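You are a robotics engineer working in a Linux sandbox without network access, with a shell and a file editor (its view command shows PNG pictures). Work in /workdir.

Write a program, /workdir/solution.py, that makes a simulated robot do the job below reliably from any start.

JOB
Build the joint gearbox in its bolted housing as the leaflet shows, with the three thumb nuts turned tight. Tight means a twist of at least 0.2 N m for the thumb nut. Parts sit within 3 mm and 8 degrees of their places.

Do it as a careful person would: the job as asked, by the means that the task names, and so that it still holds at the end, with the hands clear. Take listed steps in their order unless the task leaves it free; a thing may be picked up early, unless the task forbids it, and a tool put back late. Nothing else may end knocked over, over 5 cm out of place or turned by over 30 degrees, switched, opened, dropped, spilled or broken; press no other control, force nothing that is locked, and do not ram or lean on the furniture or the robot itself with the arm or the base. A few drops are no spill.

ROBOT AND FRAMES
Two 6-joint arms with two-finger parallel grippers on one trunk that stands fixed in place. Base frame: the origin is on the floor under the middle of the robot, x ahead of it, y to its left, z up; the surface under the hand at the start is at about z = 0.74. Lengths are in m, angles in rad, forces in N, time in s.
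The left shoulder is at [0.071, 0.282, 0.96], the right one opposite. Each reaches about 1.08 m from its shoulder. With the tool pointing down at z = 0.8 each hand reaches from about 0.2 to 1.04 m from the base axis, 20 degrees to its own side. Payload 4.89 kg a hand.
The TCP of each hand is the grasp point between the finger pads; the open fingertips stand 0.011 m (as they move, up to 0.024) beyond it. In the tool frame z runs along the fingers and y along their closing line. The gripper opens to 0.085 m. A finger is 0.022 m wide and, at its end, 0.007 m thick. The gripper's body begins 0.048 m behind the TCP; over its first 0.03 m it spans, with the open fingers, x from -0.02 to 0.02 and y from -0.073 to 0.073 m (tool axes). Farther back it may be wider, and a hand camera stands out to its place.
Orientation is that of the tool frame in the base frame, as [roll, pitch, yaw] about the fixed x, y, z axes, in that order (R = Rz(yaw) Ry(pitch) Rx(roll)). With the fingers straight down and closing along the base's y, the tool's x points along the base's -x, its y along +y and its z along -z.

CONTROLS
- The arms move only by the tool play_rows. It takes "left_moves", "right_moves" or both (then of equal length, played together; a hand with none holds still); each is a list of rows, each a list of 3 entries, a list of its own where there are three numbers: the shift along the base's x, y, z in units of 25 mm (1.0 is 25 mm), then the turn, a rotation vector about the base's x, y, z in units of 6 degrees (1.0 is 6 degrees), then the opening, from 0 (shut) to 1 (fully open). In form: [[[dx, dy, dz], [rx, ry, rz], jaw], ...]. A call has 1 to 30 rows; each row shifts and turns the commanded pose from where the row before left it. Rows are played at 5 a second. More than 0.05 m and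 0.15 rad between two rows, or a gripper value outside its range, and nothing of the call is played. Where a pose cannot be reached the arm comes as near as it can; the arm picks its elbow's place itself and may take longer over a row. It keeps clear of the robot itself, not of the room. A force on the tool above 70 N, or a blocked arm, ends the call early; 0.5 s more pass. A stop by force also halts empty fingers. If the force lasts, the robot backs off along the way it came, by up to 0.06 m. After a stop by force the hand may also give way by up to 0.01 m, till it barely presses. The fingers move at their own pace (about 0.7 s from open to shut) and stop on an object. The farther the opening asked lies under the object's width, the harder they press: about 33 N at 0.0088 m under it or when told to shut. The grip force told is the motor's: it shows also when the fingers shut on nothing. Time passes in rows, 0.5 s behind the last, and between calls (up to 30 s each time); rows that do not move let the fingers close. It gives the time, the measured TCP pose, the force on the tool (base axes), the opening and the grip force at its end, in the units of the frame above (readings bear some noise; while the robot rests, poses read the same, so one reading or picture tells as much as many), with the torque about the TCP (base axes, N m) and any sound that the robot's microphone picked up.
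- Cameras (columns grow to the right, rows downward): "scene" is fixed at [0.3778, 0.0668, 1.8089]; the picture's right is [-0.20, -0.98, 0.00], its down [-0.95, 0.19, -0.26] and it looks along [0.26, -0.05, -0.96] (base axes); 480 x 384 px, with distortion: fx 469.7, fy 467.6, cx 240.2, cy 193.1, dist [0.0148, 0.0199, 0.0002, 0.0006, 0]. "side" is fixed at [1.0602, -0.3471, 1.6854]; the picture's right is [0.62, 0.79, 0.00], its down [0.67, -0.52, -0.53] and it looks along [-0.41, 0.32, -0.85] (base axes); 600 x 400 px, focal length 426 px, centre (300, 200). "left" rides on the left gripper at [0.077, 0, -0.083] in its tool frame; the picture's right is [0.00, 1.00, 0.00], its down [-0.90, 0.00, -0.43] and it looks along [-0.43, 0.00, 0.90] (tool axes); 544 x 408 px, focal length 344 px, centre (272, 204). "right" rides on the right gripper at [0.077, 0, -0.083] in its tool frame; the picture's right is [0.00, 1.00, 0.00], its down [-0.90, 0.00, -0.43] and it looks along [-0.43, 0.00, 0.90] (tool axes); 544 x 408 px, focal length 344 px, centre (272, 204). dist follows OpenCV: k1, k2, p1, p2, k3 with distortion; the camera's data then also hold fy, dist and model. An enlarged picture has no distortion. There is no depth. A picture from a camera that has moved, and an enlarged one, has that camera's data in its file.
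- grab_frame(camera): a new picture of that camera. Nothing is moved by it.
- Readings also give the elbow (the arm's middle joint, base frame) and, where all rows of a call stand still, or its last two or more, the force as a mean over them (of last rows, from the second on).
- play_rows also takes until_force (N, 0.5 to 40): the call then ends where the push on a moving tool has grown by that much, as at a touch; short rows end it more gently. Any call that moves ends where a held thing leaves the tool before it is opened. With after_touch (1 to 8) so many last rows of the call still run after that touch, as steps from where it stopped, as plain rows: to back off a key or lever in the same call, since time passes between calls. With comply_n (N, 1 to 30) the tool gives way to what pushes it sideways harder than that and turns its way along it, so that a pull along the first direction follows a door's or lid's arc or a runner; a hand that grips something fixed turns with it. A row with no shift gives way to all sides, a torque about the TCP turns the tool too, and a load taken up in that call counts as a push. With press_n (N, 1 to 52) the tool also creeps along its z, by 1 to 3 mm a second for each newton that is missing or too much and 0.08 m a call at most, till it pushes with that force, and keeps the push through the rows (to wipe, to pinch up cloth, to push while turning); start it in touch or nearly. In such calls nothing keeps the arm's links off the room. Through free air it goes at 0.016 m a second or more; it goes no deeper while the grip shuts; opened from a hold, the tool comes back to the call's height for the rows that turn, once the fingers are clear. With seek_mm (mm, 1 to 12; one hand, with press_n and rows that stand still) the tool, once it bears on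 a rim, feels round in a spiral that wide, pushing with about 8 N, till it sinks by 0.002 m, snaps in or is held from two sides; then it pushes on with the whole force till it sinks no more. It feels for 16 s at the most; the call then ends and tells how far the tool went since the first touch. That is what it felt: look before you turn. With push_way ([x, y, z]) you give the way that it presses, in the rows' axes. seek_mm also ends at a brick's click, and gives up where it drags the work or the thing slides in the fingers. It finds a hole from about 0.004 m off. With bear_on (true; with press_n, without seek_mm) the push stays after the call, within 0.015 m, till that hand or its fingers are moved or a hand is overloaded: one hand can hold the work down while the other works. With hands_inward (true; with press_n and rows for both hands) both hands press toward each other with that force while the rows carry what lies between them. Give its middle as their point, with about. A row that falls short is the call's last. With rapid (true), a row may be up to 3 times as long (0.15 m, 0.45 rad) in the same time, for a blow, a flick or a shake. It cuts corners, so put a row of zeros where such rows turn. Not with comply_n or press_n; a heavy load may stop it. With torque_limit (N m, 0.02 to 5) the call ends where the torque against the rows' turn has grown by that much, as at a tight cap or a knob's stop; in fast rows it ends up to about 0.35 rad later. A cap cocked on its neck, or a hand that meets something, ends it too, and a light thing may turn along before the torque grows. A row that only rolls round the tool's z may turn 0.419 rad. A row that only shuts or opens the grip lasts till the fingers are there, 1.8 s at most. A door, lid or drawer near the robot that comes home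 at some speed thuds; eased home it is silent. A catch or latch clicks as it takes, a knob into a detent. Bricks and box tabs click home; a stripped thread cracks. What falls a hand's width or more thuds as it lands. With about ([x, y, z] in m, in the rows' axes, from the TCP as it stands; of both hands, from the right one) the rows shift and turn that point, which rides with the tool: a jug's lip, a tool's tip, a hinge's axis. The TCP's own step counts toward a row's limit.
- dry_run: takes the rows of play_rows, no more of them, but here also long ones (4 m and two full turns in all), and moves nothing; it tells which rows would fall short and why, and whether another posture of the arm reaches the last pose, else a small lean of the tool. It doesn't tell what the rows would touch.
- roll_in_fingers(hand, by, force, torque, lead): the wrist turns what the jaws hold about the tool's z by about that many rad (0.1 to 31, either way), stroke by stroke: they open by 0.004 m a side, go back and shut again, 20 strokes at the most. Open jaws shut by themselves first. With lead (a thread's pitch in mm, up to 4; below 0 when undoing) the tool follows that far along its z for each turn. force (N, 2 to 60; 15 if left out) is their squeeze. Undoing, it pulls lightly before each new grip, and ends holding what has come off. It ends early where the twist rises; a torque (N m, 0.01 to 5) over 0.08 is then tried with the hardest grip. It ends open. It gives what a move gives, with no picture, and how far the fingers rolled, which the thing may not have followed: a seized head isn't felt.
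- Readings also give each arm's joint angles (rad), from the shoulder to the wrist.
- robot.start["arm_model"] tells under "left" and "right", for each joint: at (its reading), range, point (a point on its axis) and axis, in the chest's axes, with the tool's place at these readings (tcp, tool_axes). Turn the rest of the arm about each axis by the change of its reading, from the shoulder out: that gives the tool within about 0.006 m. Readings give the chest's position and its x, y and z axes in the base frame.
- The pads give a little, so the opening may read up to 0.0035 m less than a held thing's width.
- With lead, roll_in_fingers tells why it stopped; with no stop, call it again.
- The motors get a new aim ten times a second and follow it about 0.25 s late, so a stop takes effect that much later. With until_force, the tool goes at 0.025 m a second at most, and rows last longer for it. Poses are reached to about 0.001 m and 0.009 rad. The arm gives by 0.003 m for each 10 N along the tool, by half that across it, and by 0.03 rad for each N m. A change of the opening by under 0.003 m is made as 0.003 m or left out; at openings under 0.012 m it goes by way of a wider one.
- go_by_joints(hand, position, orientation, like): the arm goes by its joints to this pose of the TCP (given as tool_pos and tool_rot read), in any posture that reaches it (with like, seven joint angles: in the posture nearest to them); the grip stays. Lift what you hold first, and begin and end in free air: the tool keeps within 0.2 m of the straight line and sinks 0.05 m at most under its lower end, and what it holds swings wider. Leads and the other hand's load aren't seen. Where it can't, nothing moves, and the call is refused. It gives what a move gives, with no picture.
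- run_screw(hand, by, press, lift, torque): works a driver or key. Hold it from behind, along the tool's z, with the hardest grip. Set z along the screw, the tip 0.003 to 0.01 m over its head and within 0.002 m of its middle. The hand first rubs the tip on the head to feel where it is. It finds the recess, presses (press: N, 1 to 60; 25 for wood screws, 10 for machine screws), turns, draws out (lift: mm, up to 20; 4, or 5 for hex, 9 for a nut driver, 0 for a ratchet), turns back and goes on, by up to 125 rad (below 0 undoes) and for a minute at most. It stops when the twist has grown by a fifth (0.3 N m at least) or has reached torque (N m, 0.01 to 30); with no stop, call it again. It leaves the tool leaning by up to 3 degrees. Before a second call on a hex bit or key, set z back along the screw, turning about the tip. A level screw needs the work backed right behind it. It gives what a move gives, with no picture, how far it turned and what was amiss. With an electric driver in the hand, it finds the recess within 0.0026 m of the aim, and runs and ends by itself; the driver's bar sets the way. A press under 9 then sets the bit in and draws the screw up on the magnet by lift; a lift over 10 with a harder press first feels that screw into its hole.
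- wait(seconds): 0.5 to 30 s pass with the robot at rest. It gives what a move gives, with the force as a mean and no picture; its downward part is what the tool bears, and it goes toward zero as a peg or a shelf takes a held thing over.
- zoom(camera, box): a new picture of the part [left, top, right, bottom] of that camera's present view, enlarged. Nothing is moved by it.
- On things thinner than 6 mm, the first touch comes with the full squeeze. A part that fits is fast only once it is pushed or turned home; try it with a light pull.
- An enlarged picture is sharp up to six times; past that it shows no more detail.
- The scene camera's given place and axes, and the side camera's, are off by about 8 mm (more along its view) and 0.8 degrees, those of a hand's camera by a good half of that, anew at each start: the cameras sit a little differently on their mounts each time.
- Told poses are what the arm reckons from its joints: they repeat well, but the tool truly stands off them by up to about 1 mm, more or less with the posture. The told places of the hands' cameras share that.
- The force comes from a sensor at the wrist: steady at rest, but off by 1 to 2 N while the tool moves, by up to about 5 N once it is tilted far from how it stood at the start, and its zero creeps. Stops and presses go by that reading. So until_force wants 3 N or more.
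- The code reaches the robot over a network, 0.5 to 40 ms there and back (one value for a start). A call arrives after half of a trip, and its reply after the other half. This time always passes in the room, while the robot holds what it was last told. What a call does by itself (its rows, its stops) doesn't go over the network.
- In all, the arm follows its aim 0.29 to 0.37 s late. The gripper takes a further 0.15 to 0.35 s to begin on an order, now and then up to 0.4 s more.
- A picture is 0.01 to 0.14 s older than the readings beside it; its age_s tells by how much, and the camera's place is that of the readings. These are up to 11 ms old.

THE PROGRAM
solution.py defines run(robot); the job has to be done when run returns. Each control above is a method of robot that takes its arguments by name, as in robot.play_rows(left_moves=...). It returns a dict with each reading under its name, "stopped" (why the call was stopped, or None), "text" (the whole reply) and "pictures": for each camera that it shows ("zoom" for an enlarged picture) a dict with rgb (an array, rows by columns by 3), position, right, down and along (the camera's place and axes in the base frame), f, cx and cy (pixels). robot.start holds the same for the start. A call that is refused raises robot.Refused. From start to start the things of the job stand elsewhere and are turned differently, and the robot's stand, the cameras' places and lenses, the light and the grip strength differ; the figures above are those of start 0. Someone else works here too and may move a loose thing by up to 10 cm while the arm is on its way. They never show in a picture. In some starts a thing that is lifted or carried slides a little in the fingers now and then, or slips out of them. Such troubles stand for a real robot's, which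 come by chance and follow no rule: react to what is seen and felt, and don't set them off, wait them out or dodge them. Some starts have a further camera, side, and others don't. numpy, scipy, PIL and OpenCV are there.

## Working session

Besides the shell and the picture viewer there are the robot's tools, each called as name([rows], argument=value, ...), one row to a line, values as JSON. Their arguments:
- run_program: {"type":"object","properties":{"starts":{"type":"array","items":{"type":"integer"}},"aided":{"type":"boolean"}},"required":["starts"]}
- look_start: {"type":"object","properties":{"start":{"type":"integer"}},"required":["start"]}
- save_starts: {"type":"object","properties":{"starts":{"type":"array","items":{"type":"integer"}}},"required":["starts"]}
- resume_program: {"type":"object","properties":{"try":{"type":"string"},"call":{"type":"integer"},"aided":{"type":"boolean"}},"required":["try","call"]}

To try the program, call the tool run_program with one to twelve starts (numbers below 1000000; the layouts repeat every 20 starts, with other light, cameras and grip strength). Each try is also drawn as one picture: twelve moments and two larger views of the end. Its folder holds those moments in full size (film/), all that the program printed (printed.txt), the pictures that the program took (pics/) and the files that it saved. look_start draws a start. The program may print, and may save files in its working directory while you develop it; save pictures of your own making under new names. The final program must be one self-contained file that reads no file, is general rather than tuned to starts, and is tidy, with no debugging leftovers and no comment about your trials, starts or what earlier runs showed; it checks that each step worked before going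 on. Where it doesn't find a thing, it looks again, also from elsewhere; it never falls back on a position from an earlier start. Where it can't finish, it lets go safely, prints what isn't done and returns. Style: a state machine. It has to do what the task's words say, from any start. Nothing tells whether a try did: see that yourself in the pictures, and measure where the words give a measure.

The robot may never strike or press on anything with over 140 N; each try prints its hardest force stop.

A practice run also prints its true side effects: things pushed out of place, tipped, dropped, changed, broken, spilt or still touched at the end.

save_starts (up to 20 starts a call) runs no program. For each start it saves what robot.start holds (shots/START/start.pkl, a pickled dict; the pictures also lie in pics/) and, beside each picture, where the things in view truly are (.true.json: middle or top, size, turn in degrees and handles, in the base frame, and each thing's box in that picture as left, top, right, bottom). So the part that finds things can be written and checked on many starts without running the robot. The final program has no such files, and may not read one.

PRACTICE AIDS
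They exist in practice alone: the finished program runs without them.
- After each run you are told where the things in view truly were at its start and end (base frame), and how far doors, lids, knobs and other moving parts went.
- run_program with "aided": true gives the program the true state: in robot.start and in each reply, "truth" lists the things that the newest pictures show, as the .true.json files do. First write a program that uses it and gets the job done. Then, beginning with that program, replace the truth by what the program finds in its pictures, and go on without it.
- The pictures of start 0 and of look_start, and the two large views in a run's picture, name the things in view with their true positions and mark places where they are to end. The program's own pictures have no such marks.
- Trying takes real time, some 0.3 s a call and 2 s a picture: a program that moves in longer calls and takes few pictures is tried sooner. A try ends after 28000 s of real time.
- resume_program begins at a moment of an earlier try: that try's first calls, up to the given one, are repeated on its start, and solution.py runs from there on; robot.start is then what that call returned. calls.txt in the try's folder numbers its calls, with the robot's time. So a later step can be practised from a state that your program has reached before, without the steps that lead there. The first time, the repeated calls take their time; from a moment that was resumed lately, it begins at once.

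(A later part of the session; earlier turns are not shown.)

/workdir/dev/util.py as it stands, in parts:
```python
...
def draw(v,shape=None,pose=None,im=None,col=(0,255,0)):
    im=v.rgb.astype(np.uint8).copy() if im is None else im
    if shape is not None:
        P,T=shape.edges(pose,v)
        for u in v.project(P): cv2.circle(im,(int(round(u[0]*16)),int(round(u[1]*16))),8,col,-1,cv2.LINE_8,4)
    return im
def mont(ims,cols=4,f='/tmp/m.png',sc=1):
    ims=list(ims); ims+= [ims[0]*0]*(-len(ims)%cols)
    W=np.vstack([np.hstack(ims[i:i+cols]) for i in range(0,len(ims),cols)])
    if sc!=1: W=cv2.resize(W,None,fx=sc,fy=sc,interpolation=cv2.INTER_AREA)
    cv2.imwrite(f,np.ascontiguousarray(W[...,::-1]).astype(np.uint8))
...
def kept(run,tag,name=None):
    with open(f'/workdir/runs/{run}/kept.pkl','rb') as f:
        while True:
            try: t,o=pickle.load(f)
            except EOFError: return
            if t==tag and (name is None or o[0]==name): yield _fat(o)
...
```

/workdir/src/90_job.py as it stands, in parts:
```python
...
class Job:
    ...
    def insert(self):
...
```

```bash
cd /workdir && cat src/70_chart.py src/80_plan.py src/90_job.py
```

```text
# ---------------------------------------------------------------- finding things on the table

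def colour_maps(view, table):
    """For each of the parts' colours, where the picture has it; judged against the table at the given points."""
    light = np.log(cv2.GaussianBlur(view.rgb, (0, 0), 0.8) + 6)
    tints = np.dstack([light[..., 0] - light[..., 1], light[..., 2] - light[..., 1], light[..., 1]])
    ground = sample(tints, view.project(table[view.shows(table)]))
    warmth = ground[:, 0] - ground[:, 1]
    ground = ground[(warmth >= np.percentile(warmth, 40)) & (warmth <= np.percentile(warmth, 85))]
    red, blue, bright = np.moveaxis(tints - np.median(ground, 0), 2, 0)
    grey = np.clip((blue - red - 0.12) / 0.08, 0, 1) * (blue - red < 0.55)
    maps = {"red": (red > 0.6) & (blue > -0.22), "orange": (red > 0.36) & (blue < -0.28),
            "gold": (red < 0.33) & (red > -0.05) & (blue < -0.33), "blue": (red < -0.33) & (blue > 0.42),
            "black": (np.abs(blue - red - 0.3) < 0.2) & (bright < -0.55),
            "steel": grey * (bright > -0.7), "cream": np.clip(bright / 0.1, 0, 1) * (np.abs(blue - red - 0.13) < 0.06),
            "table": (np.abs(blue - red) < 0.1) & (np.abs(bright) < 0.4)}
    return {name: np.asarray(mask, np.float32) for name, mask in maps.items()}


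def ring_mean(image, inner, outer):
    reach = steps(math.ceil(outer), 1)
    distance = np.hypot(*np.meshgrid(reach, reach))
    kernel = ((distance >= inner) & (distance <= outer)).astype(np.float32)
    return cv2.filter2D(image, -1, kernel / kernel.sum(), borderType=cv2.BORDER_CONSTANT)


class Chart:
    """What a set of views shows of the table, seen from above. What is known gets blanked out of the views."""
    STEP = 1.5 * MM

    def __init__(self, views, room, middle, half):
        self.views, self.room = views, room
        xs, ys = steps(half[0], self.STEP), steps(half[1], self.STEP)
        self.cells = np.r_[middle[:2], room.table] + grid(xs, ys).reshape(len(xs), len(ys), 3)
        table = room.housing[:3, 3] + grid(np.arange(-0.22, 0.4, 0.01), steps(0.6, 0.01))
        self.maps = [colour_maps(view, table) for view in views]
        self.open = [view.beside_fingers.copy() for view in views]
        self.on_table = np.ones(self.cells.shape[:2], bool)

    def blank(self, points):
        for view, mask in zip(self.views, self.open):
            view.paint_out(mask, points)

    def blank_posts(self, posts):
        for x, y, radius, top in posts:
            self.blank(hull(frame((x, y, 0)), radius + 2 * MM, self.room.table, top))

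    def blank_slab(self, pose, half, top):
        self.blank(apply(pose, grid((-half, half), (-half, half), (0, top))))

    def blank_leaflet(self):
        depth, height = LEAFLET_LENGTH * math.cos(LEAFLET_SLOPE), LEAFLET_LENGTH * math.sin(LEAFLET_SLOPE)
        sides = -LEAFLET_HALF - 4 * MM, LEAFLET_HALF + 4 * MM
        corners = np.r_[grid((-5 * MM, depth), sides), grid([depth], sides, [height])]
        self.blank(apply(self.room.leaflet, corners))

    def layers(self, colour, height):
        """For each view, where the cells at this height have the colour, and where they show at all."""
        corner, size = self.cells[0, 0] + UP * height, self.cells.shape[:2]
        for view, maps, mask in zip(self.views, self.maps, self.open):
            yield [view.from_above(image, corner, self.STEP, size) for image in (maps[colour] * mask, mask)]

    def outline_table(self):
        coloured, shown = np.sum(list(self.layers("table", 0.0)), axis=0)
        top = cv2.morphologyEx((coloured > 0.6 * shown + 0.1).astype(np.uint8), cv2.MORPH_OPEN, np.ones((15, 15)))
        if top.any():
            top = cv2.fillConvexPoly(top, cv2.convexHull(cv2.findNonZero(top)), 1)
            self.on_table = cv2.erode(top, np.ones((7, 7))) > 0

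    def likeness(self, colour, height, inner, outer, margin):
        """How much each cell is the middle of a ring of the colour, with none of it beyond the margin."""
        total, weight = np.zeros((2, *self.cells.shape[:2]), np.float32)
        for coloured, shown in self.layers(colour, height):
            seen = ring_mean(shown, inner / self.STEP, outer / self.STEP)
            score = ring_mean(coloured, inner / self.STEP, outer / self.STEP) / np.maximum(seen, 0.3)
            score -= 0.8 * ring_mean(coloured, margin / self.STEP, margin / self.STEP + 2)
            trust = np.square(np.square(seen))
            total += score * trust
            weight += trust
        return total / np.maximum(weight, 0.5) * self.on_table

    def peaks(self, score, least, spacing):
        score = cv2.GaussianBlur(score, (0, 0), 0.7)
        found = []
        while score.max() > least and len(found) < 14:
            best = np.unravel_index(score.argmax(), score.shape)
            found.append((self.cells[best], float(score[best])))
            cv2.circle(score, (int(best[1]), int(best[0])), round(spacing / self.STEP), 0, -1)
        return found

    def showing(self, point):
        return [view for view, mask in zip(self.views, self.open) if sample(mask, view.project(point[None]))[0] > 0.5]

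    def spots(self, kind):
        """Parts of this kind that stand on the table by both colour and outline, the surest first."""
        found, near = [], grid(steps(3 * MM, MM), steps(3 * MM, MM))
        for place, hue in self.peaks(self.likeness(kind.colour, *kind.face, kind.radius + 3 * MM), 0.3, kind.width):
            views = self.showing(place + UP * kind.face[0]) or self.views
            outline = np.median([search([view], kind.shape, [upright(place)], near, 0.8 * MM, False)[1]
                                 for view in views])
            self.rest.append((kind.name, place, hue, outline))
            if outline > 0.2:
                found.append((hue * outline, Thing(kind, upright(place))))
        return [thing for _, thing in sorted(found, key=lambda row: -row[0])]

    def rack(self):
        found = self.peaks(self.likeness("cream", 16 * MM, 0, 52 * MM, 80 * MM), 0.15, 0.1)[:3]
        fits = [search(self.views, RACK, spins(upright(place), np.arange(0, 90, 3) * DEG),
                       grid(steps(0.02, 2.5 * MM), steps(0.02, 2.5 * MM)), 1.8 * MM) for place, _ in found]
        pose, score = max(fits, key=lambda fit: fit[1], default=(None, 0.0))
        return pose if score > 0.5 else None

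    def update_room(self, wanted):
        """Renews the room's loose parts wherever the views reach; wanted tells how many there are of each kind."""
        room = self.room
        self.rest = []
        self.blank_posts(room.housing_posts())
        self.blank_slab(*room.slabs()[0])
        if room.leaflet is not None:
            self.blank_leaflet()
        self.outline_table()
        low, high = self.cells[0, 0, :2] + 0.03, self.cells[-1, -1, :2] - 0.03
        unseen = [thing for thing in room.loose if not (np.all((low < thing.place[:2]) & (thing.place[:2] < high))
                                                        and self.showing(thing.place + UP * thing.kind.face[0]))]
        room.loose = []
        for kind in sorted((kind for kind in wanted if wanted[kind]), key=lambda kind: -kind.radius):
            found = self.spots(kind)[:wanted[kind]]
            if kind.shape is COVER and found:
                found[0].pose, _ = search(self.views, COVER, spins(found[0].pose, np.arange(0, 120, 3) * DEG),
                                          grid(steps(4 * MM, 2 * MM), steps(4 * MM, 2 * MM)), 1.5 * MM)
            kept = [thing for thing in unseen if thing.kind is kind
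                    and all(apart(thing.place, other.place) > kind.width for other in found)]
            for thing in (found + kept)[:wanted[kind]]:
                room.loose.append(thing)
                self.blank_posts(thing.posts())


def fit_leaflet(views, housing):
    """The leaflet stands behind the housing. Gives its pose and score."""
    guess = upright(housing[:3, 3] + (0.2, 0, 4 * MM))
    pose, _ = search(views, LEAFLET, spins(guess, steps(18, 2) * DEG),
                     grid(steps(0.07, 5 * MM), steps(0.15, 5 * MM)), 3 * MM)
    return search(views, LEAFLET, spins(pose, steps(2, 0.5) * DEG),
                  grid(steps(6 * MM, 1.5 * MM), steps(8 * MM, 2 * MM)), 1.2 * MM)


# ---------------------------------------------------------------- planning a grasp and its placing

CARRY_HEIGHT = 92 * MM
APPROACH_GAP, RELEASE_GAP = 6 * MM, 4 * MM
ENOUGH_ROOM = 8 * MM


def gripping(kind, place, yaw, tilt):
    """The tool's pose in which the pads hold a part that stands at the place."""
    axes, pad = tool_axes(yaw, tilt), 6 * MM
    on_axis = place + UP * (kind.tips + 11 * MM * abs(math.sin(tilt)) + pad * math.cos(tilt))
    return frame(on_axis - axes[:, 2] * (tip_reach(kind.width) - pad), axes)


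def merit(arm, tool, gap):
    """Room round the fingers counts most; then an arm that is neither stretched nor wound up."""
    twist = abs(arm.yaw(tool) - arm.bearing(tool[:3, 3]))
    return min(gap, ENOUGH_ROOM) - 0.5 * MM * twist - 0.05 * max(0.0, arm.stretch(tool) - 0.77)


def grasps(arm, room, thing):
    """Rows of merit and tool pose for taking the thing, the best first."""
    kind, found = thing.kind, []
    balls = hand_balls(kind.width + 2 * APPROACH_GAP)
    for tilt in (0.0,) if kind is THUMB_NUT else (0.0, -0.3):
        for yaw in arm.bearing(thing.place) + steps(WRIST_LIMIT - 0.1, 0.1):
            tool = gripping(kind, thing.place, yaw, tilt)
            if arm.reaches(tool) and arm.reaches(shifted(tool, UP * CARRY_HEIGHT)):
                found.append((merit(arm, tool, room.clearance(tool, balls, thing)) + 10 * MM * tilt, tool))
    return sorted(found, key=lambda row: -row[0])


def placing(arm, room, kind, hold, seats):
    """The merit, the seat and the part's pose in it that suit a part held so, or None."""
    balls, found = hand_balls(kind.width + 2 * RELEASE_GAP), []
    turns = kind.shape.folds or 36
    for seat in seats:
        for pose in spins(arm.housing @ seat, np.arange(turns) * 2 * math.pi / turns):
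            tool = pose @ inverse(hold)
            if arm.reaches(tool) and arm.reaches(shifted(tool, UP * (CARRY_HEIGHT - seat[2, 3]))):
                found.append((merit(arm, tool, room.clearance(tool, balls)), seat, pose))
    return max(found, key=lambda row: row[0], default=None)


def plan(arm, room, thing, seats):
    """The merit and the tool's pose of the best grasp from which the arm can also seat the thing, or None."""
    for worth, tool in grasps(arm, room, thing)[:12]:
        placed = placing(arm, room, thing.kind, inverse(tool) @ thing.pose, seats)
        if placed:
            return min(worth, placed[0]), tool
    return None


def route(arm, room, goal, balls):
    """Waypoints to the goal: straight if that is clear, else round the near side of the leaflet."""
    start = arm.aim
    for back in np.arange(0, 0.3, 0.05):
        x = max(start[0, 3], goal[0, 3]) - back
        way = [frame((min(x, end[0, 3]), *end[1:3, 3]), end[:3, :3]) for end in (start, goal)] + [goal]
        poses = [pose for a, b in zip([start] + way, way) for pose in arm.between(a, b, 0.02)]
        least = min(15 * MM, *(room.leaflet_gap(end, balls) - MM for end in (start, goal)))
        if all(room.leaflet_gap(pose, balls) > least for pose in poses):
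            return way if back else [goal]
    raise Trouble("no clear way past the leaflet")


# ---------------------------------------------------------------- the job, as a state machine

CALIBRATION_VIEWS = [  # aim x and y from the housing, distance, yaw, tilt
    (0, 0, 0.32, 0, 0.2), (0, 0, 0.23, 0, 0), (0, 0, 0.23, -1.3, 0), (0, 0, 0.23, 0, 0.4), (0, 0, 0.23, 1.3, 0),
    (0, 0, 0.26, 0, -0.3), (0, 0.07, 0.25, 0, 0), (0, -0.07, 0.25, 0, 0), (-0.06, 0, 0.27, 0, 0)]
SURVEY_AIMS = [(0, 0), (-0.08, 0.15), (0.14, 0.15), (0.14, 0.39), (-0.08, 0.39)]


class Job:
    """Each state is a method that does one step, checks it and returns the next state."""

    def __init__(self, robot):
        self.robot = robot
        readings = dict(robot.start)
        self.arms = [Arm(robot, name, readings) for name in ("left", "right")]
        self.arm = self.room = None
        self.seats = {kind: list(kind.seats) for kind in KINDS}
        self.thing = self.grasp_pose = self.hold = self.seat = self.goal = None
        self.troubles = 0

    def run(self):
        state = self.find_housing
        while state:
            try:
                state = state()
            except (Trouble, self.robot.Refused) as trouble:
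                print(f"{self.arm.readings['time']:.0f} s, {state.__name__}: {trouble}")
                note("TROUBLE", state.__name__, trouble)
                self.troubles += 1
                state = self.recover if self.troubles < 5 else self.give_up

    # -- helpers

    def go(self, *goals, **options):
        stopped = self.arm.move(*goals, **options)
        if stopped:
            raise Trouble(stopped)

    def balls(self):
        balls = hand_balls(self.arm.width)
        if self.hold is None:
            return balls
        outline = np.vstack([hull(self.hold, max(radius, self.thing.kind.shape.span), 0, height)
                             for radius, height in self.thing.kind.bulk[:1]])
        return np.vstack([balls, np.c_[outline, np.zeros(len(outline))]])

    def aloft(self, tool):
        """The pose, raised if need be till the hand and its load pass over everything."""
        lowest = apply(tool, self.balls()[:, :3])[:, 2].min()
        return shifted(tool, UP * max(0.0, self.room.table + CARRY_HEIGHT - lowest))

    def travel(self, goal, rest=2):
        if self.aloft(self.arm.aim)[2, 3] > self.arm.aim[2, 3] + 2 * MM:
            self.go(self.aloft(self.arm.aim), stride=0.025)
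        self.go(*route(self.arm, self.room, goal, self.balls()), rest=rest)

    def park(self):
        goal = frame((0.5, self.arm.side * 0.52, 1.05), tool_axes(0))
        if self.room:
            self.travel(goal, 0)
        else:
            self.go(goal)

    def switch(self, arm):
        if self.arm is not arm:
            if self.arm:
                self.park()
            self.arm = arm

    # -- states

    def find_housing(self):
        pictures = self.robot.start["pictures"]
        views = [arm.view(pictures[arm.name]) for arm in self.arms]
        views += [View(pictures[name], camera_pose(pictures[name])) for name in ("scene", "side") if name in pictures]
        self.guess = upright(spot_housing(views)[0])
        self.leaflet_views, self.survey_views = [], []
        return self.calibrate

    def calibrate(self):
        self.switch(next(arm for arm in self.arms[::-1] if arm.housing is None))
        arm, housing, sightings, fits = self.arm, self.guess, [], []
        arm.opening = 0.0
        for dx, dy, distance, yaw, tilt in CALIBRATION_VIEWS:
            first = not sightings
            self.go(arm.looking_at(housing[:3, 3] + (dx, dy, DECK), distance, yaw, tilt), rest=2)
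            view = arm.look_at(hull(housing, 0.12 if first else 0.088, DECK, DECK))
            pose, support = fit_housing(view, housing, 0.05 if first else 0.016, first)
            if support > 0.3:
                sightings.append(sighting(view, pose))
                fits.append((view, pose))
                arm.mount, housing, misfit = solve_mount(sightings, pose if first else housing)
        arm.housing = self.guess = housing @ arrow_spin(fits)
        note(arm.name, len(sightings), (inverse(MOUNT) @ arm.mount)[:3, 3] * 1000, arm.housing[:3, 3] * 1000,
             yaw_of(arm.housing) / DEG, misfit * 1000)
        self.room = self.room or Room(arm.housing)
        return self.survey

    def survey(self):
        arm, middle = self.arm, self.room.housing[:3, 3]
        self.travel(arm.looking_at(middle + (0.25, arm.side * 0.08, 0.1), 0.43, 0, -0.15))
        self.leaflet_views.append(arm.look())
        for dx, dy in SURVEY_AIMS:
            self.travel(arm.looking_at(middle + (dx, arm.side * dy, 0), 0.39, 0, 0.35))
            self.survey_views.append(arm.look())
        if any(arm.housing is None for arm in self.arms):
            return self.calibrate
        keep("survey", (self.leaflet_views, self.survey_views, self.room.housing))
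        self.room.leaflet, score = fit_leaflet(self.leaflet_views, self.room.housing)
        chart = Chart(self.survey_views, self.room, middle + (0.07, 0, 0), (0.37, 0.66))
        self.room.rack = chart.rack()
        chart.update_room({kind: len(seats) for kind, seats in self.seats.items()})
        note("leaflet", self.room.leaflet[:3, 3] - middle, score, "rack", self.room.rack is not None)
        return self.choose

    def choose(self):
        kind = next((kind for kind in KINDS if self.seats[kind]), None)
        if kind is None:
            return self.finish
        offers = []
        for thing in (thing for thing in self.room.loose if thing.kind is kind):
            for arm in self.arms:
                for worth, tool in grasps(arm, self.room, thing)[:1]:
                    worth -= 4 * MM * apart(thing.place, arm.base) + (arm is not self.arm) * 0.8 * MM
                    offers.append((worth, arm, thing))
        for _, arm, thing in sorted(offers, key=lambda offer: -offer[0]):
            planned = plan(arm, self.room, thing, self.seats[kind])
            if planned:
                self.switch(arm)
                self.thing, self.grasp_pose = thing, planned[1]
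                return self.inspect
        raise Trouble(f"no {kind.name} in reach")

    def sight(self, reach):
        thing, kind = self.thing, self.thing.kind
        guess = upright((*thing.place[:2], self.arm.housing[2, 3]))
        view = self.arm.look_at(hull(guess, kind.shape.span + reach, 0, kind.height))
        pose, support = fit_upright(view, kind.shape, guess, reach)
        note("sight", kind.name, self.arm.name, pose[:3, 3] * 1000, (pose[:3, 3] - thing.place) * 1000,
             yaw_of(pose) / DEG, support)
        keep("sight", (kind.name, view, pose))
        if support < 0.35:
            raise Trouble(f"the {kind.name} is not where it was")
        thing.pose = pose

    def inspect(self):
        arm, thing, kind = self.arm, self.thing, self.thing.kind
        arm.opening = kind.width + 2 * APPROACH_GAP
        self.travel(self.aloft(self.grasp_pose))
        self.sight(12 * MM)
        planned = plan(arm, self.room, thing, self.seats[kind])
        if not planned:
            raise Trouble("no grasp")
        note("merit", planned[0] * 1000, "yaw", arm.yaw(planned[1]))
        self.grasp_pose = planned[1]
        return self.grasp

    def grasp(self):
        arm, thing, kind = self.arm, self.thing, self.thing.kind
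        above = UP * (kind.height - kind.tips + 12 * MM)
        self.go(self.aloft(self.grasp_pose), shifted(self.grasp_pose, above), stride=0.03, rest=2)
        before = thing.place
        self.sight(4 * MM)
        tool = shifted(self.grasp_pose, thing.place - before)
        self.go(shifted(tool, above), rest=1)
        arm.settle(shifted(tool, above))
        self.go(tool, stride=5 * MM, until_force=6)
        arm.set_jaws(0)
        note("grip", arm.width * 1000, difference(arm.pose, tool) * 1000, arm.force)
        if not -4.5 * MM < arm.width - kind.width < 1.5 * MM:
            raise Trouble("missed the grasp")
        self.hold = inverse(arm.pose) @ thing.pose
        self.hold[1, 3] = 0.0
        self.room.loose.remove(thing)
        return self.carry

    def carry(self):
        arm, kind = self.arm, self.thing.kind
        _, self.seat, self.goal = placing(arm, self.room, kind, self.hold, self.seats[kind])
        self.go(shifted(arm.aim, UP * 10 * MM), stride=5 * MM)
        self.travel(self.aloft(self.goal @ inverse(self.hold)))
        view = arm.look_at(hull(arm.pose @ self.hold, kind.shape.span + 6 * MM, 0, kind.height))
        keep("held", (kind.name, view, self.hold))
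        pose, support = refine(view, kind.shape, view.tool @ self.hold, FREE / 10, np.array([1, .7, .5, .3]) * MM)
        note("held", arm.width * 1000, difference(inverse(view.tool) @ pose, self.hold) * 1000, support)
        return self.insert

    def insert(self):
        arm, kind = self.arm, self.thing.kind
        home = self.goal @ inverse(self.hold)
        above = shifted(home, UP * (kind.entry + 4 * MM))
        self.go(above, stride=0.02, rest=2)
        arm.settle(above)
        note("above", difference(arm.pose, above) * 1000, arm.force)
        stopped = arm.move(shifted(home, -UP * 8 * MM), stride=2.5 * MM, until_force=6)
        note("down", (stopped or "")[:70], difference(arm.pose, home) * 1000, arm.force)
        if arm.pose[2, 3] - home[2, 3] > 2.5 * MM + (kind.entry if kind is THUMB_NUT else 0):
            keep("stuck", (kind.name, arm.look(), self.hold))
            stopped = arm.play([arm.aim] * 2, press_n=10, seek_mm=4)
            arm.aim = arm.pose
            note("SEEK", stopped, tell(arm), difference(arm.pose, home) * 1000, arm.force)
            stopped = arm.move(shifted(arm.aim, UP * (home[2, 3] - 8 * MM - arm.aim[2, 3])), stride=2.5 * MM, until_force=6)
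            note("down2", (stopped or "")[:70], difference(arm.pose, home) * 1000, arm.force)
            if arm.pose[2, 3] - home[2, 3] > 2.5 * MM and kind is not THUMB_NUT:
                raise Trouble("stuck")
        return self.tighten if kind is THUMB_NUT else self.release

    def tighten(self):
        arm = self.arm
        for _ in range(6):
            reply = arm.call("roll_in_fingers", hand=arm.name, by=31, force=15, torque=0.3, lead=1.0)
            arm.aim = arm.pose
            note("roll", tell(arm), reply["stopped"], difference(arm.pose, self.goal @ inverse(self.hold)) * 1000, arm.width)
            if reply["stopped"]:
                break
        return self.release

    def release(self):
        arm, thing, kind = self.arm, self.thing, self.thing.kind
        arm.set_jaws(kind.width + 2 * RELEASE_GAP)
        self.hold = None
        self.go(self.aloft(arm.aim), stride=0.015, rest=2)
        thing.pose = self.goal
        view = arm.look_at(hull(self.goal, kind.shape.span + 12 * MM, 0, kind.height))
        keep("seated", (kind.name, view, self.goal))
        self.room.built.append(thing)
        self.seats[kind] = [seat for seat in self.seats[kind] if seat is not self.seat]
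        return self.choose

    def recover(self):
        arm = self.arm
        keep("trouble", ("t", arm.look()))
        if self.thing is None:
            return self.give_up
        note("recover", arm.width * 1000, arm.pose[:3, 3] * 1000, arm.force)
        if arm.width > 6 * MM and arm.opening == 0:
            return self.give_up
        middle = arm.pose[:3, 3].copy()
        middle[2] = self.room.table
        self.hold = None
        views = []
        for dx, dy in ((0.04, 0), (0, 0.1), (0, -0.1)):
            self.travel(arm.looking_at(middle + (dx, dy, 0), 0.37, 0, 0.35))
            views.append(arm.look())
        keep("near", ("n", views))
        Chart(views, self.room, middle, (0.2, 0.25)).update_room({k: len(seats) for k, seats in self.seats.items()})
        note("now", [(t.kind.name, t.place[:2]) for t in self.room.loose if t.kind is self.thing.kind])
        self.thing = None
        return self.choose

    def finish(self):
        self.park()
        print("The gearbox is built.")

    def give_up(self):
        print("Not done:", ", ".join(f"{len(seats)} x {kind.name}" for kind, seats in self.seats.items() if seats))


def run(robot):
    Job(robot).run()
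```

```bash
cd /workdir && cat dev/hooks.py dev/build.sh dev/util.py dev/exp2.py dev/mont.py dev/chk_survey.py
```

```text
import pickle as _pk, time as _tm
_n=[0]
def note(*a):
    np.set_printoptions(precision=2,suppress=True,linewidth=170)
    with open('log.txt','a') as f: print(*[round(float(x),2) if isinstance(x,(float,np.floating)) else x for x in a],file=f)
def _slim(o):
    if isinstance(o,View):
        return {'view':1,'rgb':cv2.imencode('.png',o.rgb.astype(np.uint8))[1],'camera':o.camera,'tool':o.tool,'width':o.width,'focal':o.focal,'centre':o.centre,'dist':o.distortion}
    if isinstance(o,(list,tuple)): return [_slim(x) for x in o]
    return o
def keep(tag,o):
    _n[0]+=1
    with open('kept.pkl','ab') as f: _pk.dump((tag,_slim(o)),f)
def tell(arm):
    return [r for r in arm.readings['text'].split('\n') if not r.startswith(('left_','right_','chest','time')) and 'joints allow' not in r]
cd /workdir; cat src/* dev/hooks.py $@ > solution.py; python3 -c "import solution"; rm -rf __pycache__
import sys,json,glob,pickle,time,os
import numpy as np
from PIL import Image
np.set_printoptions(precision=2,suppress=True,linewidth=170)
os.system('cat /workdir/src/* > /tmp/core.py'); sys.path.insert(0,'/tmp')
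from core import *
def truth(n):
    T={}
    for f in glob.glob(f'/workdir/shots/{n%20}/pics/*.true.json'):
        for t in json.load(open(f))['things']: T[(t['name'],tuple(t['centre']))]=t
    return list(T.values())
def load(f):
    p=json.load(open(f[:-4]+'.json'))
    for k in('position','right','down','along'): p[k]=np.array(p[k])
    p['rgb']=np.array(Image.open(f).convert('RGB')); return p
def hview(p,mount,width=.085):
    tool=camera_pose(p)@inverse(MOUNT); return View(p,tool@mount,tool,width)
def draw(v,shape=None,pose=None,im=None,col=(0,255,0)):
    im=v.rgb.astype(np.uint8).copy() if im is None else im
    if shape is not None:
        P,T=shape.edges(pose,v)
        for u in v.project(P): cv2.circle(im,(int(round(u[0]*16)),int(round(u[1]*16))),8,col,-1,cv2.LINE_8,4)
    return im
def mont(ims,cols=4,f='/tmp/m.png',sc=1):
    ims=list(ims); ims+= [ims[0]*0]*(-len(ims)%cols)
    W=np.vstack([np.hstack(ims[i:i+cols]) for i in range(0,len(ims),cols)])
    if sc!=1: W=cv2.resize(W,None,fx=sc,fy=sc,interpolation=cv2.INTER_AREA)
    cv2.imwrite(f,np.ascontiguousarray(W[...,::-1]).astype(np.uint8))
class Fake:
    def __init__(s,n): s.start=pickle.load(open(f'/workdir/shots/{n}/start.pkl','rb'))
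def fake_arms(n=0):
    r=Fake(n); rd=dict(r.start); return [Arm(r,k,rd) for k in('left','right')]
def _fat(o):
    if isinstance(o,dict) and o.get('view'):
        v=View({'rgb':cv2.imdecode(o['rgb'],1),'f':o['focal'][0],'fy':o['focal'][1],'cx':o['centre'][0]+.5,'cy':o['centre'][1]+.5,'dist':o['dist']},o['camera'],o['tool'],o['width']); return v
    if isinstance(o,list): return [_fat(x) for x in o]
    return o
def kept(run,tag,name=None):
    with open(f'/workdir/runs/{run}/kept.pkl','rb') as f:
        while True:
            try: t,o=pickle.load(f)
            except EOFError: return
            if t==tag and (name is None or o[0]==name): yield _fat(o)
KIND={k.name:k for k in KINDS}

class Job2(Job):
    def choose(self):
        for name in ("lobed disc","gearbox cover","thumb nut","thumb nut"):
            thing=next(t for t in self.room.loose if t.kind.name==name and not hasattr(t,'done')); thing.done=1
            self.switch(min(self.arms,key=lambda a:apart(a.base,thing.place))); a=self.arm; V=[]
            if name=="thumb nut" and thing.place[0]>0.75: continue
            for yaw,tilt in ((0,.4),(0,-.3),(1.5,-.2),(-1.5,-.2),(2.5,0)):
                self.travel(a.looking_at(thing.place,0.27 if name=="gearbox cover" else .23,yaw,tilt),rest=3)
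                V.append(a.look_at(hull(thing.pose,thing.kind.shape.span+5*MM,0,thing.kind.height)))
            keep("multi",(name,V,upright((*thing.place[:2],a.housing[2,3]))))
def run(robot): Job2(robot).run()
import sys,glob
from PIL import Image, ImageDraw
# mont.py cols scale files...
cols=int(sys.argv[1]); sc=float(sys.argv[2]); fs=sys.argv[3:]
w,h=int(544*sc),int(408*sc)
W=Image.new('RGB',(w*cols,h*((len(fs)+cols-1)//cols)))
for i,f in enumerate(fs):
    im=Image.open(f).convert('RGB'); k=min(w/im.width,h/im.height); im=im.resize((int(im.width*k),int(im.height*k)),Image.LANCZOS)
    ImageDraw.Draw(im).text((3,3),f.split('/')[-1][:-4],fill=(255,255,0))
    W.paste(im,((i%cols)*w,(i//cols)*h))
W.save('/tmp/m.png')
import sys; sys.path.insert(0,'/workdir/dev')
from util import *
for run in sys.argv[1:]:
    n=int(run.split('start')[1])
    LV,SV,H=next(kept(run,'survey')); t0=time.time()
    room=Room(H); room.leaflet,s=fit_leaflet(LV,H); t1=time.time()
    C=Chart(SV,room,H[:3,3]+(.07,0,0),(.37,.66)); room.rack=C.rack(); t2=time.time()
    C.update_room({k:len(k.seats) for k in KINDS}); things=room.loose; T=truth(n)
    out=[]
    for k in KINDS:
        tt=[t['centre'] for t in T if t['name']==k.name]; f=[t for t in things if t.kind is k]
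        good=lambda p:(min(apart(p,c) for c in tt)<(.016 if 'cover' in k.name else .008)) if tt else any(apart(p,t.place)<1e-4 for t in f)
        bad=[np.round(t.place[:2],3) for t in f if not good(t.place)]
        G=np.array([r[2:] for r in C.rest if r[0]==k.name and good(r[1])]+[(9,9)]); B=np.array([r[2:] for r in C.rest if r[0]==k.name and not good(r[1])]+[(0,0)])
        out.append(f"{k.name.split()[-1]}{'' if len(f)==len(k.seats) else ' MISSING'} {G.min(0)}"+(f"/{B.max(0)}" if len(B)>1 else '')+(f' BAD{bad}' if bad else ''))
    print(run[4:],'L',round(s,2),'' if room.rack is not None else 'NORACK','; '.join(out))
    ims=[draw(v,LEAFLET,room.leaflet) for v in LV]
    for v,m,mp in zip(SV,C.open,C.maps):
        im=(v.rgb*(0.5+0.5*m[...,None])).astype(np.uint8)
        for t in things:
            u=v.project(t.place+UP*t.kind.face[0]); cv2.circle(im,(int(u[0]),int(u[1])),9,(0,255,0),1)
        ims.append(im)
    mont(ims,4,sc=.8)
```

```bash
cd /workdir/runs && for s in 9 13 17 18; do echo == $s; ls 013_start$s; cat 013_start$s/printed.txt | cut -c1-250; done; tail -12 013_start13/log.txt | cut -c1-220; tail -25 013_start13/calls.txt | cut -c1-220
```

```text
== 9
calls.txt
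film
film.png
kept.pkl
log.txt
pics
printed.txt
solution.py
269 s, carry: stopped in row 4 (left hand): the held thing left the tool; the commanded pose is now the measured one
298 s, choose: no ring pin in reach
304 s, choose: no ring pin in reach
Not done: 1 x ring pin, 1 x cam, 1 x lobed disc, 1 x output flange, 3 x spacer, 1 x gearbox cover, 3 x thumb nut
== 13
calls.txt
film
film.png
kept.pkl
log.txt
pics
printed.txt
solution.py
339 s, carry: stopped in row 4 (left hand): the held thing left the tool; the commanded pose is now the measured one
345 s, choose: no cam in reach
Not done: 1 x cam, 1 x lobed disc, 1 x output flange, 3 x spacer, 1 x gearbox cover, 3 x thumb nut
== 17
calls.txt
film
film.png
kept.pkl
log.txt
pics
printed.txt
solution.py
141 s, carry: stopped in row 4 (left hand): the held thing left the tool; the commanded pose is now the measured one
211 s, carry: stopped in row 4 (left hand): the held thing left the tool; the commanded pose is now the measured one
294 s, inspect: the ring pin is not where it was
305 s, inspect: the ring pin is not where it was
316 s, inspect: the ring pin is not where it was
Not done: 3 x ring pin, 1 x cam, 1 x lobed disc, 1 x output flange, 3 x spacer, 1 x gearbox cover, 3 x thumb nut
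== 18
calls.txt
film
film.png
kept.pkl
log.txt
pics
printed.txt
solution.py
361 s, carry: stopped in row 13 (left hand): the held thing left the tool; the commanded pose is now the measured one
369 s, choose: no lobed disc in reach
Not done: 1 x lobed disc, 1 x output flange, 3 x spacer, 1 x gearbox cover, 3 x thumb nut
grip 11.9 [ 0.8  -0.2  -0.11  0.49 -4.99 -4.8 ] [-0.28  0.16  0.22]
held 11.9 [ -0.39   0.08   0.08 -13.13  -2.9    0.07] 0.84
above [-0.02  0.49 -0.51  1.86 -4.75  0.35] [-0.7 -0.2 -0.4]
down stopped in row 9 (left hand): the force on the tool changed by as much [-0.22  0.19  0.29  1.86 -4.75  0.35] [-0.6  0.   1.5]
sight cam left [479.99 151.3  739.86] [-1.57  0.52 -0.67] -79.1 0.9
merit 6.86 yaw -0.3
sight cam left [480.06 151.05 739.86] [ 0.07 -0.25  0.  ] -80.16 0.86
grip 24.8 [ 0.47 -0.27  0.29 -2.69 -3.36  3.17] [-0.59 -0.21  0.  ]
TROUBLE carry stopped in row 4 (left hand): the held thing left the tool; the commanded pose is now the measured one
recover 0.0 [630.94 146.11 864.07] [-0.7  0.2 -0.3]
now []
TROUBLE choose no cam in reach
214 317.6 s play_rows
215 318.7 s play_rows
216 320.9 s play_rows
217 322.2 s play_rows
218 324.0 s play_rows
219 324.1 s zoom
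220 327.3 s play_rows
221 327.3 s zoom
222 329.6 s play_rows
223 329.6 s zoom
224 331.1 s play_rows
225 332.2 s play_rows
226 333.8 s play_rows
227 335.2 s play_rows
228 336.3 s play_rows
229 337.7 s play_rows
230 339.1 s play_rows
231 339.1 s grab_frame
232 341.2 s play_rows
233 341.3 s grab_frame
234 342.9 s play_rows
235 343.0 s grab_frame
236 345.0 s play_rows
237 345.1 s grab_frame
238 346.7 s grab_frame
```

View /workdir/start0/pics/000_scene.png

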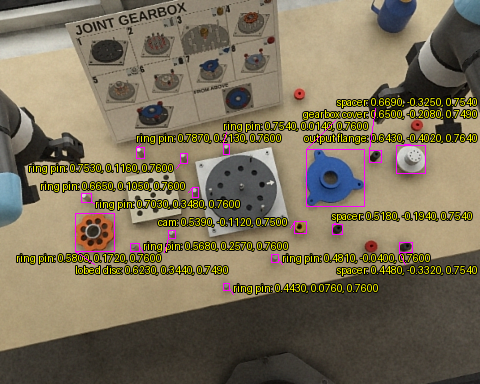

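```bash
cd /workdir/runs && for s in 9 17 18; do echo == $s; grep -B3 -A3 "TROUBLE carry" 013_start$s/log.txt | cut -c1-200; done; grep -h "^held" 012*/log.txt 013*/log.txt | awk '{gsub(/[\[\]]/," "); if ($3>1.5||$3<-1.5||$5>1.5||$5<-1.5||$7>40||$7<-40||$8>40||$8<-40) print}' | head -40; grep -c "^held" 012*/log.txt 013*/log.txt
```

```text
== 9
merit 7.53 yaw -0.09
sight ring pin left [735.52 226.1  739.65] [-0.16 -0.23 -0.  ] -0.0 0.97
grip 11.9 [-0.1  -0.06 -0.87 -0.58 -1.96 -2.11] [-0.08  0.66  0.54]
TROUBLE carry stopped in row 4 (left hand): the held thing left the tool; the commanded pose is now the measured one
recover 0.0 [735.15 226.12 879.84] [-0.1  0.2  0.2]
now [('ring pin', array([0.79, 0.11]))]
sight ring pin left [785.67 109.4  739.65] [-0.48 -1.22 -0.96] 0.0 0.88
== 17
merit 8.0 yaw 0.22
sight ring pin left [527.08 388.11 739.98] [ 0.1  -0.13 -0.  ] 0.0 0.98
grip 12.0 [ 1.06 -0.51  0.01 -1.55 -0.35 -2.14] [ 0.55  0.63 -0.14]
TROUBLE carry stopped in row 4 (left hand): the held thing left the tool; the commanded pose is now the measured one
recover 0.0 [527.04 388.24 880.01] [ 0.5 -0.4 -0.4]
now [('ring pin', array([0.57, 0.28])), ('ring pin', array([0.55, 0.24])), ('ring pin', array([0.53, 0.39])), ('ring pin', array([0.76, 0.05])), ('ring pin', array([0.68, 0.43])), ('ring pin', array([
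sight ring pin left [526.45 387.76 739.98] [-0.59 -0.48 -0.34] 0.0 0.98
--
merit 7.98 yaw -0.01
sight ring pin left [566.85 282.15 739.98] [-0.15  0.11 -0.  ] -0.0 0.98
grip 12.0 [-1.2  -0.56 -0.45 -0.46 -5.   -3.22] [0.15 0.19 0.13]
TROUBLE carry stopped in row 4 (left hand): the held thing left the tool; the commanded pose is now the measured one
recover 0.0 [565.55 281.46 880.48] [ 0.1  0.4 -1.3]
now [('ring pin', array([0.66, 0.36])), ('ring pin', array([0.68, 0.43])), ('ring pin', array([0.57, 0.3 ])), ('ring pin', array([0.57, 0.29])), ('ring pin', array([0.63, 0.29])), ('ring pin', array([
sight ring pin left [662.5  362.65 739.98] [-0.56  0.19 -0.34] 0.0 0.96
== 18
merit 5.31 yaw -0.19
sight lobed disc left [530.23 192.38 740.82] [0.07 0.07 0.  ] 0.42 0.91
grip 33.2 [-0.6  -0.11  0.51  2.33  3.62  1.42] [-0.15 -0.01  0.38]
TROUBLE carry stopped in row 13 (left hand): the held thing left the tool; the commanded pose is now the measured one
recover 0.0 [649.85 -53.53 866.77] [ 0.4 -0.1 -0.1]
now []
TROUBLE choose no lobed disc in reach
012_start1/log.txt:19
012_start2/log.txt:19
012_start3/log.txt:19
012_start4/log.txt:19
012_start5/log.txt:19
012_start6/log.txt:19
012_start7/log.txt:19
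012_start8/log.txt:19
013_start10/log.txt:19
013_start11/log.txt:19
013_start13/log.txt:9
013_start14/log.txt:19
013_start15/log.txt:19
013_start16/log.txt:19
013_start17/log.txt:6
013_start18/log.txt:10
013_start19/log.txt:19
013_start9/log.txt:8
```

View /workdir/runs/013_start13/film.png

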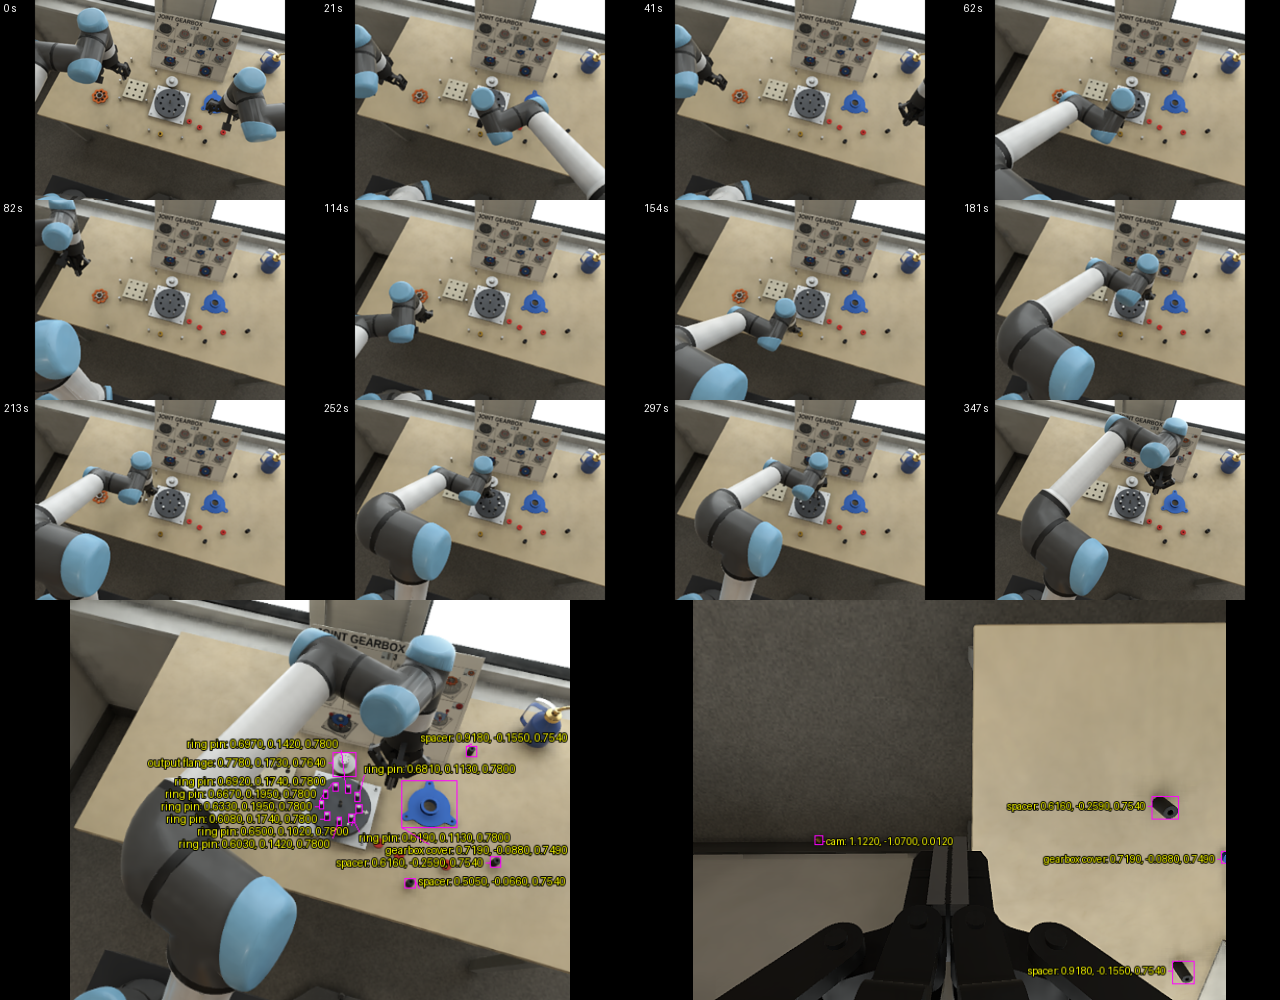

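```bash
cd /workdir && cat > /tmp/a.py <<'E'
import glob,re,numpy as np,collections
np.set_printoptions(precision=2,suppress=True,linewidth=170)
R=collections.defaultdict(list)
for f in sorted(glob.glob('runs/01[23]*/log.txt')):
    kind=None
    for l in open(f):
        n=[float(x) for x in re.findall(r'-?\d+\.\d*',l)]
        if l.startswith('sight'): kind=l.split()[1]
        if l.startswith('held'): h=n
        if l.startswith('down '):
            R[kind].append((f,h,n))
for k,v in R.items():
    H=np.array([h for _,h,_ in v]); D=np.array([n[:3] for _,_,n in v])
    print(k,len(v),'held med',np.median(H,0),'\n   min',H.min(0),'\n   max',H.max(0),'\n   down z',np.percentile(D[:,2],[0,10,50,90,100]))
    for f,h,n in v:
        if h[-1]<np.median(H[:,-1])-.15 or (k!='thumb' and abs(n[2])>1.5): print('    ',f[5:16],h,n[:3])
E
python3 /tmp/a.py
```

```text
ring 158 held med [12.   -0.16  0.    0.08 -4.04 -2.58  0.    0.8 ] 
   min [ 11.5   -0.57  -0.67  -0.7  -17.09  -7.3   -0.08   0.26] 
   max [12.2   0.26  0.66  1.12 15.21  6.19  0.07  0.96] 
   down z [-0.5  -0.2   0.    0.22 14.57]
     012_start1/ [12.2, -0.49, -0.65, -0.12, 5.69, -4.97, -0.02, 0.72] [-0.28, -0.17, 9.8]
     012_start3/ [12.0, 0.07, 0.66, -0.7, -3.27, 6.19, -0.02, 0.54] [1.31, -0.55, 6.09]
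     012_start3/ [11.7, -0.11, 0.11, 0.27, 11.06, -2.32, 0.01, 0.96] [0.26, -0.18, 10.13]
     012_start5/ [11.6, -0.36, -0.22, 0.11, 11.22, -3.63, 0.0, 0.85] [0.37, 0.06, 10.03]
     013_start11 [12.0, 0.03, 0.15, 0.07, -10.62, -0.4, 0.01, 0.79] [0.19, -0.49, 9.49]
     013_start13 [11.9, -0.11, 0.04, 0.06, -7.45, -0.42, -0.02, 0.48] [0.01, 0.39, 14.57]
     013_start14 [12.0, -0.17, 0.12, -0.03, -1.56, 0.73, -0.0, 0.26] [0.35, -0.52, 5.45]
     013_start14 [12.0, -0.17, -0.34, 0.2, -0.81, -2.19, -0.0, 0.9] [-0.07, -0.27, 9.56]
     013_start16 [11.7, -0.24, -0.3, -0.35, 5.96, -1.11, -0.0, 0.72] [-0.0, -0.04, 9.43]
     013_start18 [11.6, 0.07, -0.14, 1.12, 1.41, -7.3, 0.0, 0.87] [-0.16, -0.24, 1.51]
cam 15 held med [24.8  -0.12 -0.1  -0.06 -0.79 -2.5   0.14  0.83] 
   min [24.7  -0.49 -0.38 -0.34 -4.48 -6.22 -1.05  0.78] 
   max [24.9   0.47  0.27  0.23  1.86  0.51  1.22  0.86] 
   down z [-0.27 -0.22 -0.01 17.06 17.69]
     012_start1/ [24.7, 0.01, -0.38, 0.05, -2.89, -2.91, -0.01, 0.83] [0.07, 0.54, 17.04]
     012_start8/ [24.8, -0.49, -0.19, 0.14, -2.51, -3.37, -0.46, 0.82] [-0.13, -0.16, 17.07]
     013_start15 [24.8, -0.13, -0.1, 0.23, -4.48, 0.51, 0.43, 0.86] [-0.05, -0.08, 17.69]
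     013_start16 [24.9, -0.07, -0.03, -0.34, -1.63, -0.73, 0.68, 0.8] [-0.61, 0.67, 16.8]
lobed 14 held med [33.6   0.15 -0.08 -0.34 -0.66 -2.38  0.71  0.83] 
   min [32.8  -0.11 -0.4  -0.58 -2.51 -5.22 -3.63  0.79] 
   max [34.    0.9   0.23  0.07  1.34  1.93  3.65  0.88] 
   down z [-0.32 -0.13  0.03  0.27  0.29]
output 14 held med [31.75  0.12  0.07 -0.24 -1.23 -0.36  0.15  0.84] 
   min [31.2  -0.29 -0.25 -0.69 -4.37 -4.11 -1.21  0.81] 
   max [32.    0.51  0.24 -0.02  3.91  3.28  2.33  0.88] 
   down z [-0.3  -0.2   0.    0.25  0.32]
spacer 42 held med [17.9   0.   -0.02 -0.14  1.15  2.5   0.    0.81] 
   min [17.   -0.38 -0.52 -0.84 -6.21 -0.87 -1.96  0.68] 
   max [18.1   0.69  0.42  0.3   6.43  8.68  0.31  0.92] 
   down z [-0.33 -0.27 -0.04  8.51 41.04]
     012_start1/ [17.1, -0.06, -0.41, -0.41, 4.62, 3.78, 0.02, 0.85] [0.4, 0.69, 41.0]
     012_start3/ [17.7, -0.13, 0.05, -0.16, 1.96, 1.46, -0.0, 0.82] [0.51, 0.53, 40.8]
     012_start4/ [17.2, 0.69, 0.02, -0.84, 6.43, -0.87, -1.96, 0.92] [-0.34, 0.65, 9.41]
     012_start8/ [18.1, -0.38, -0.26, 0.3, -1.43, 3.63, 0.02, 0.8] [0.3, -0.04, 41.04]
     013_start16 [17.2, 0.23, -0.01, -0.15, 0.02, 2.45, -0.0, 0.83] [-0.15, 0.35, 40.79]
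gearbox 14 held med [49.65  0.29 -0.08 -0.33 -0.09 -2.15  0.06  0.8 ] 
   min [48.4  -0.11 -0.49 -0.7  -3.08 -4.96 -5.04  0.67] 
   max [50.    0.68  0.43 -0.05  2.48  0.65  4.54  0.83] 
   down z [-0.02  0.17  0.27  0.52 14.59]
     012_start4/ [48.4, -0.05, 0.08, -0.05, 2.48, -4.96, 0.36, 0.67] [-0.64, 0.17, 14.59]
thumb 42 held med [26.7  -0.04 -0.03 -0.21  1.14  0.71  0.    0.95] 
   min [ 25.9   -0.43  -0.48  -0.7  -10.51  -4.53  -0.05   0.86] 
   max [27.2   0.34  0.48  0.11 11.91  4.39  0.05  0.99] 
   down z [5.61 5.88 6.09 6.4  6.54]
```

```bash
cd /workdir && cat > /tmp/a.py <<'E'
import sys; sys.path.insert(0,'/workdir/dev')
from util import *
ims=[]
for r in ('013_start9','013_start17','013_start18'):
    t=list(kept(r,'trouble')); n=list(kept(r,'near'))
    i=1 if r.endswith('17') else 0
    ims+=[draw(t[i][1])]+[draw(v) for v in n[i][1][:2]]
mont(ims,3,sc=.9)
E
python3 /tmp/a.py
```

```text
(no output)
```

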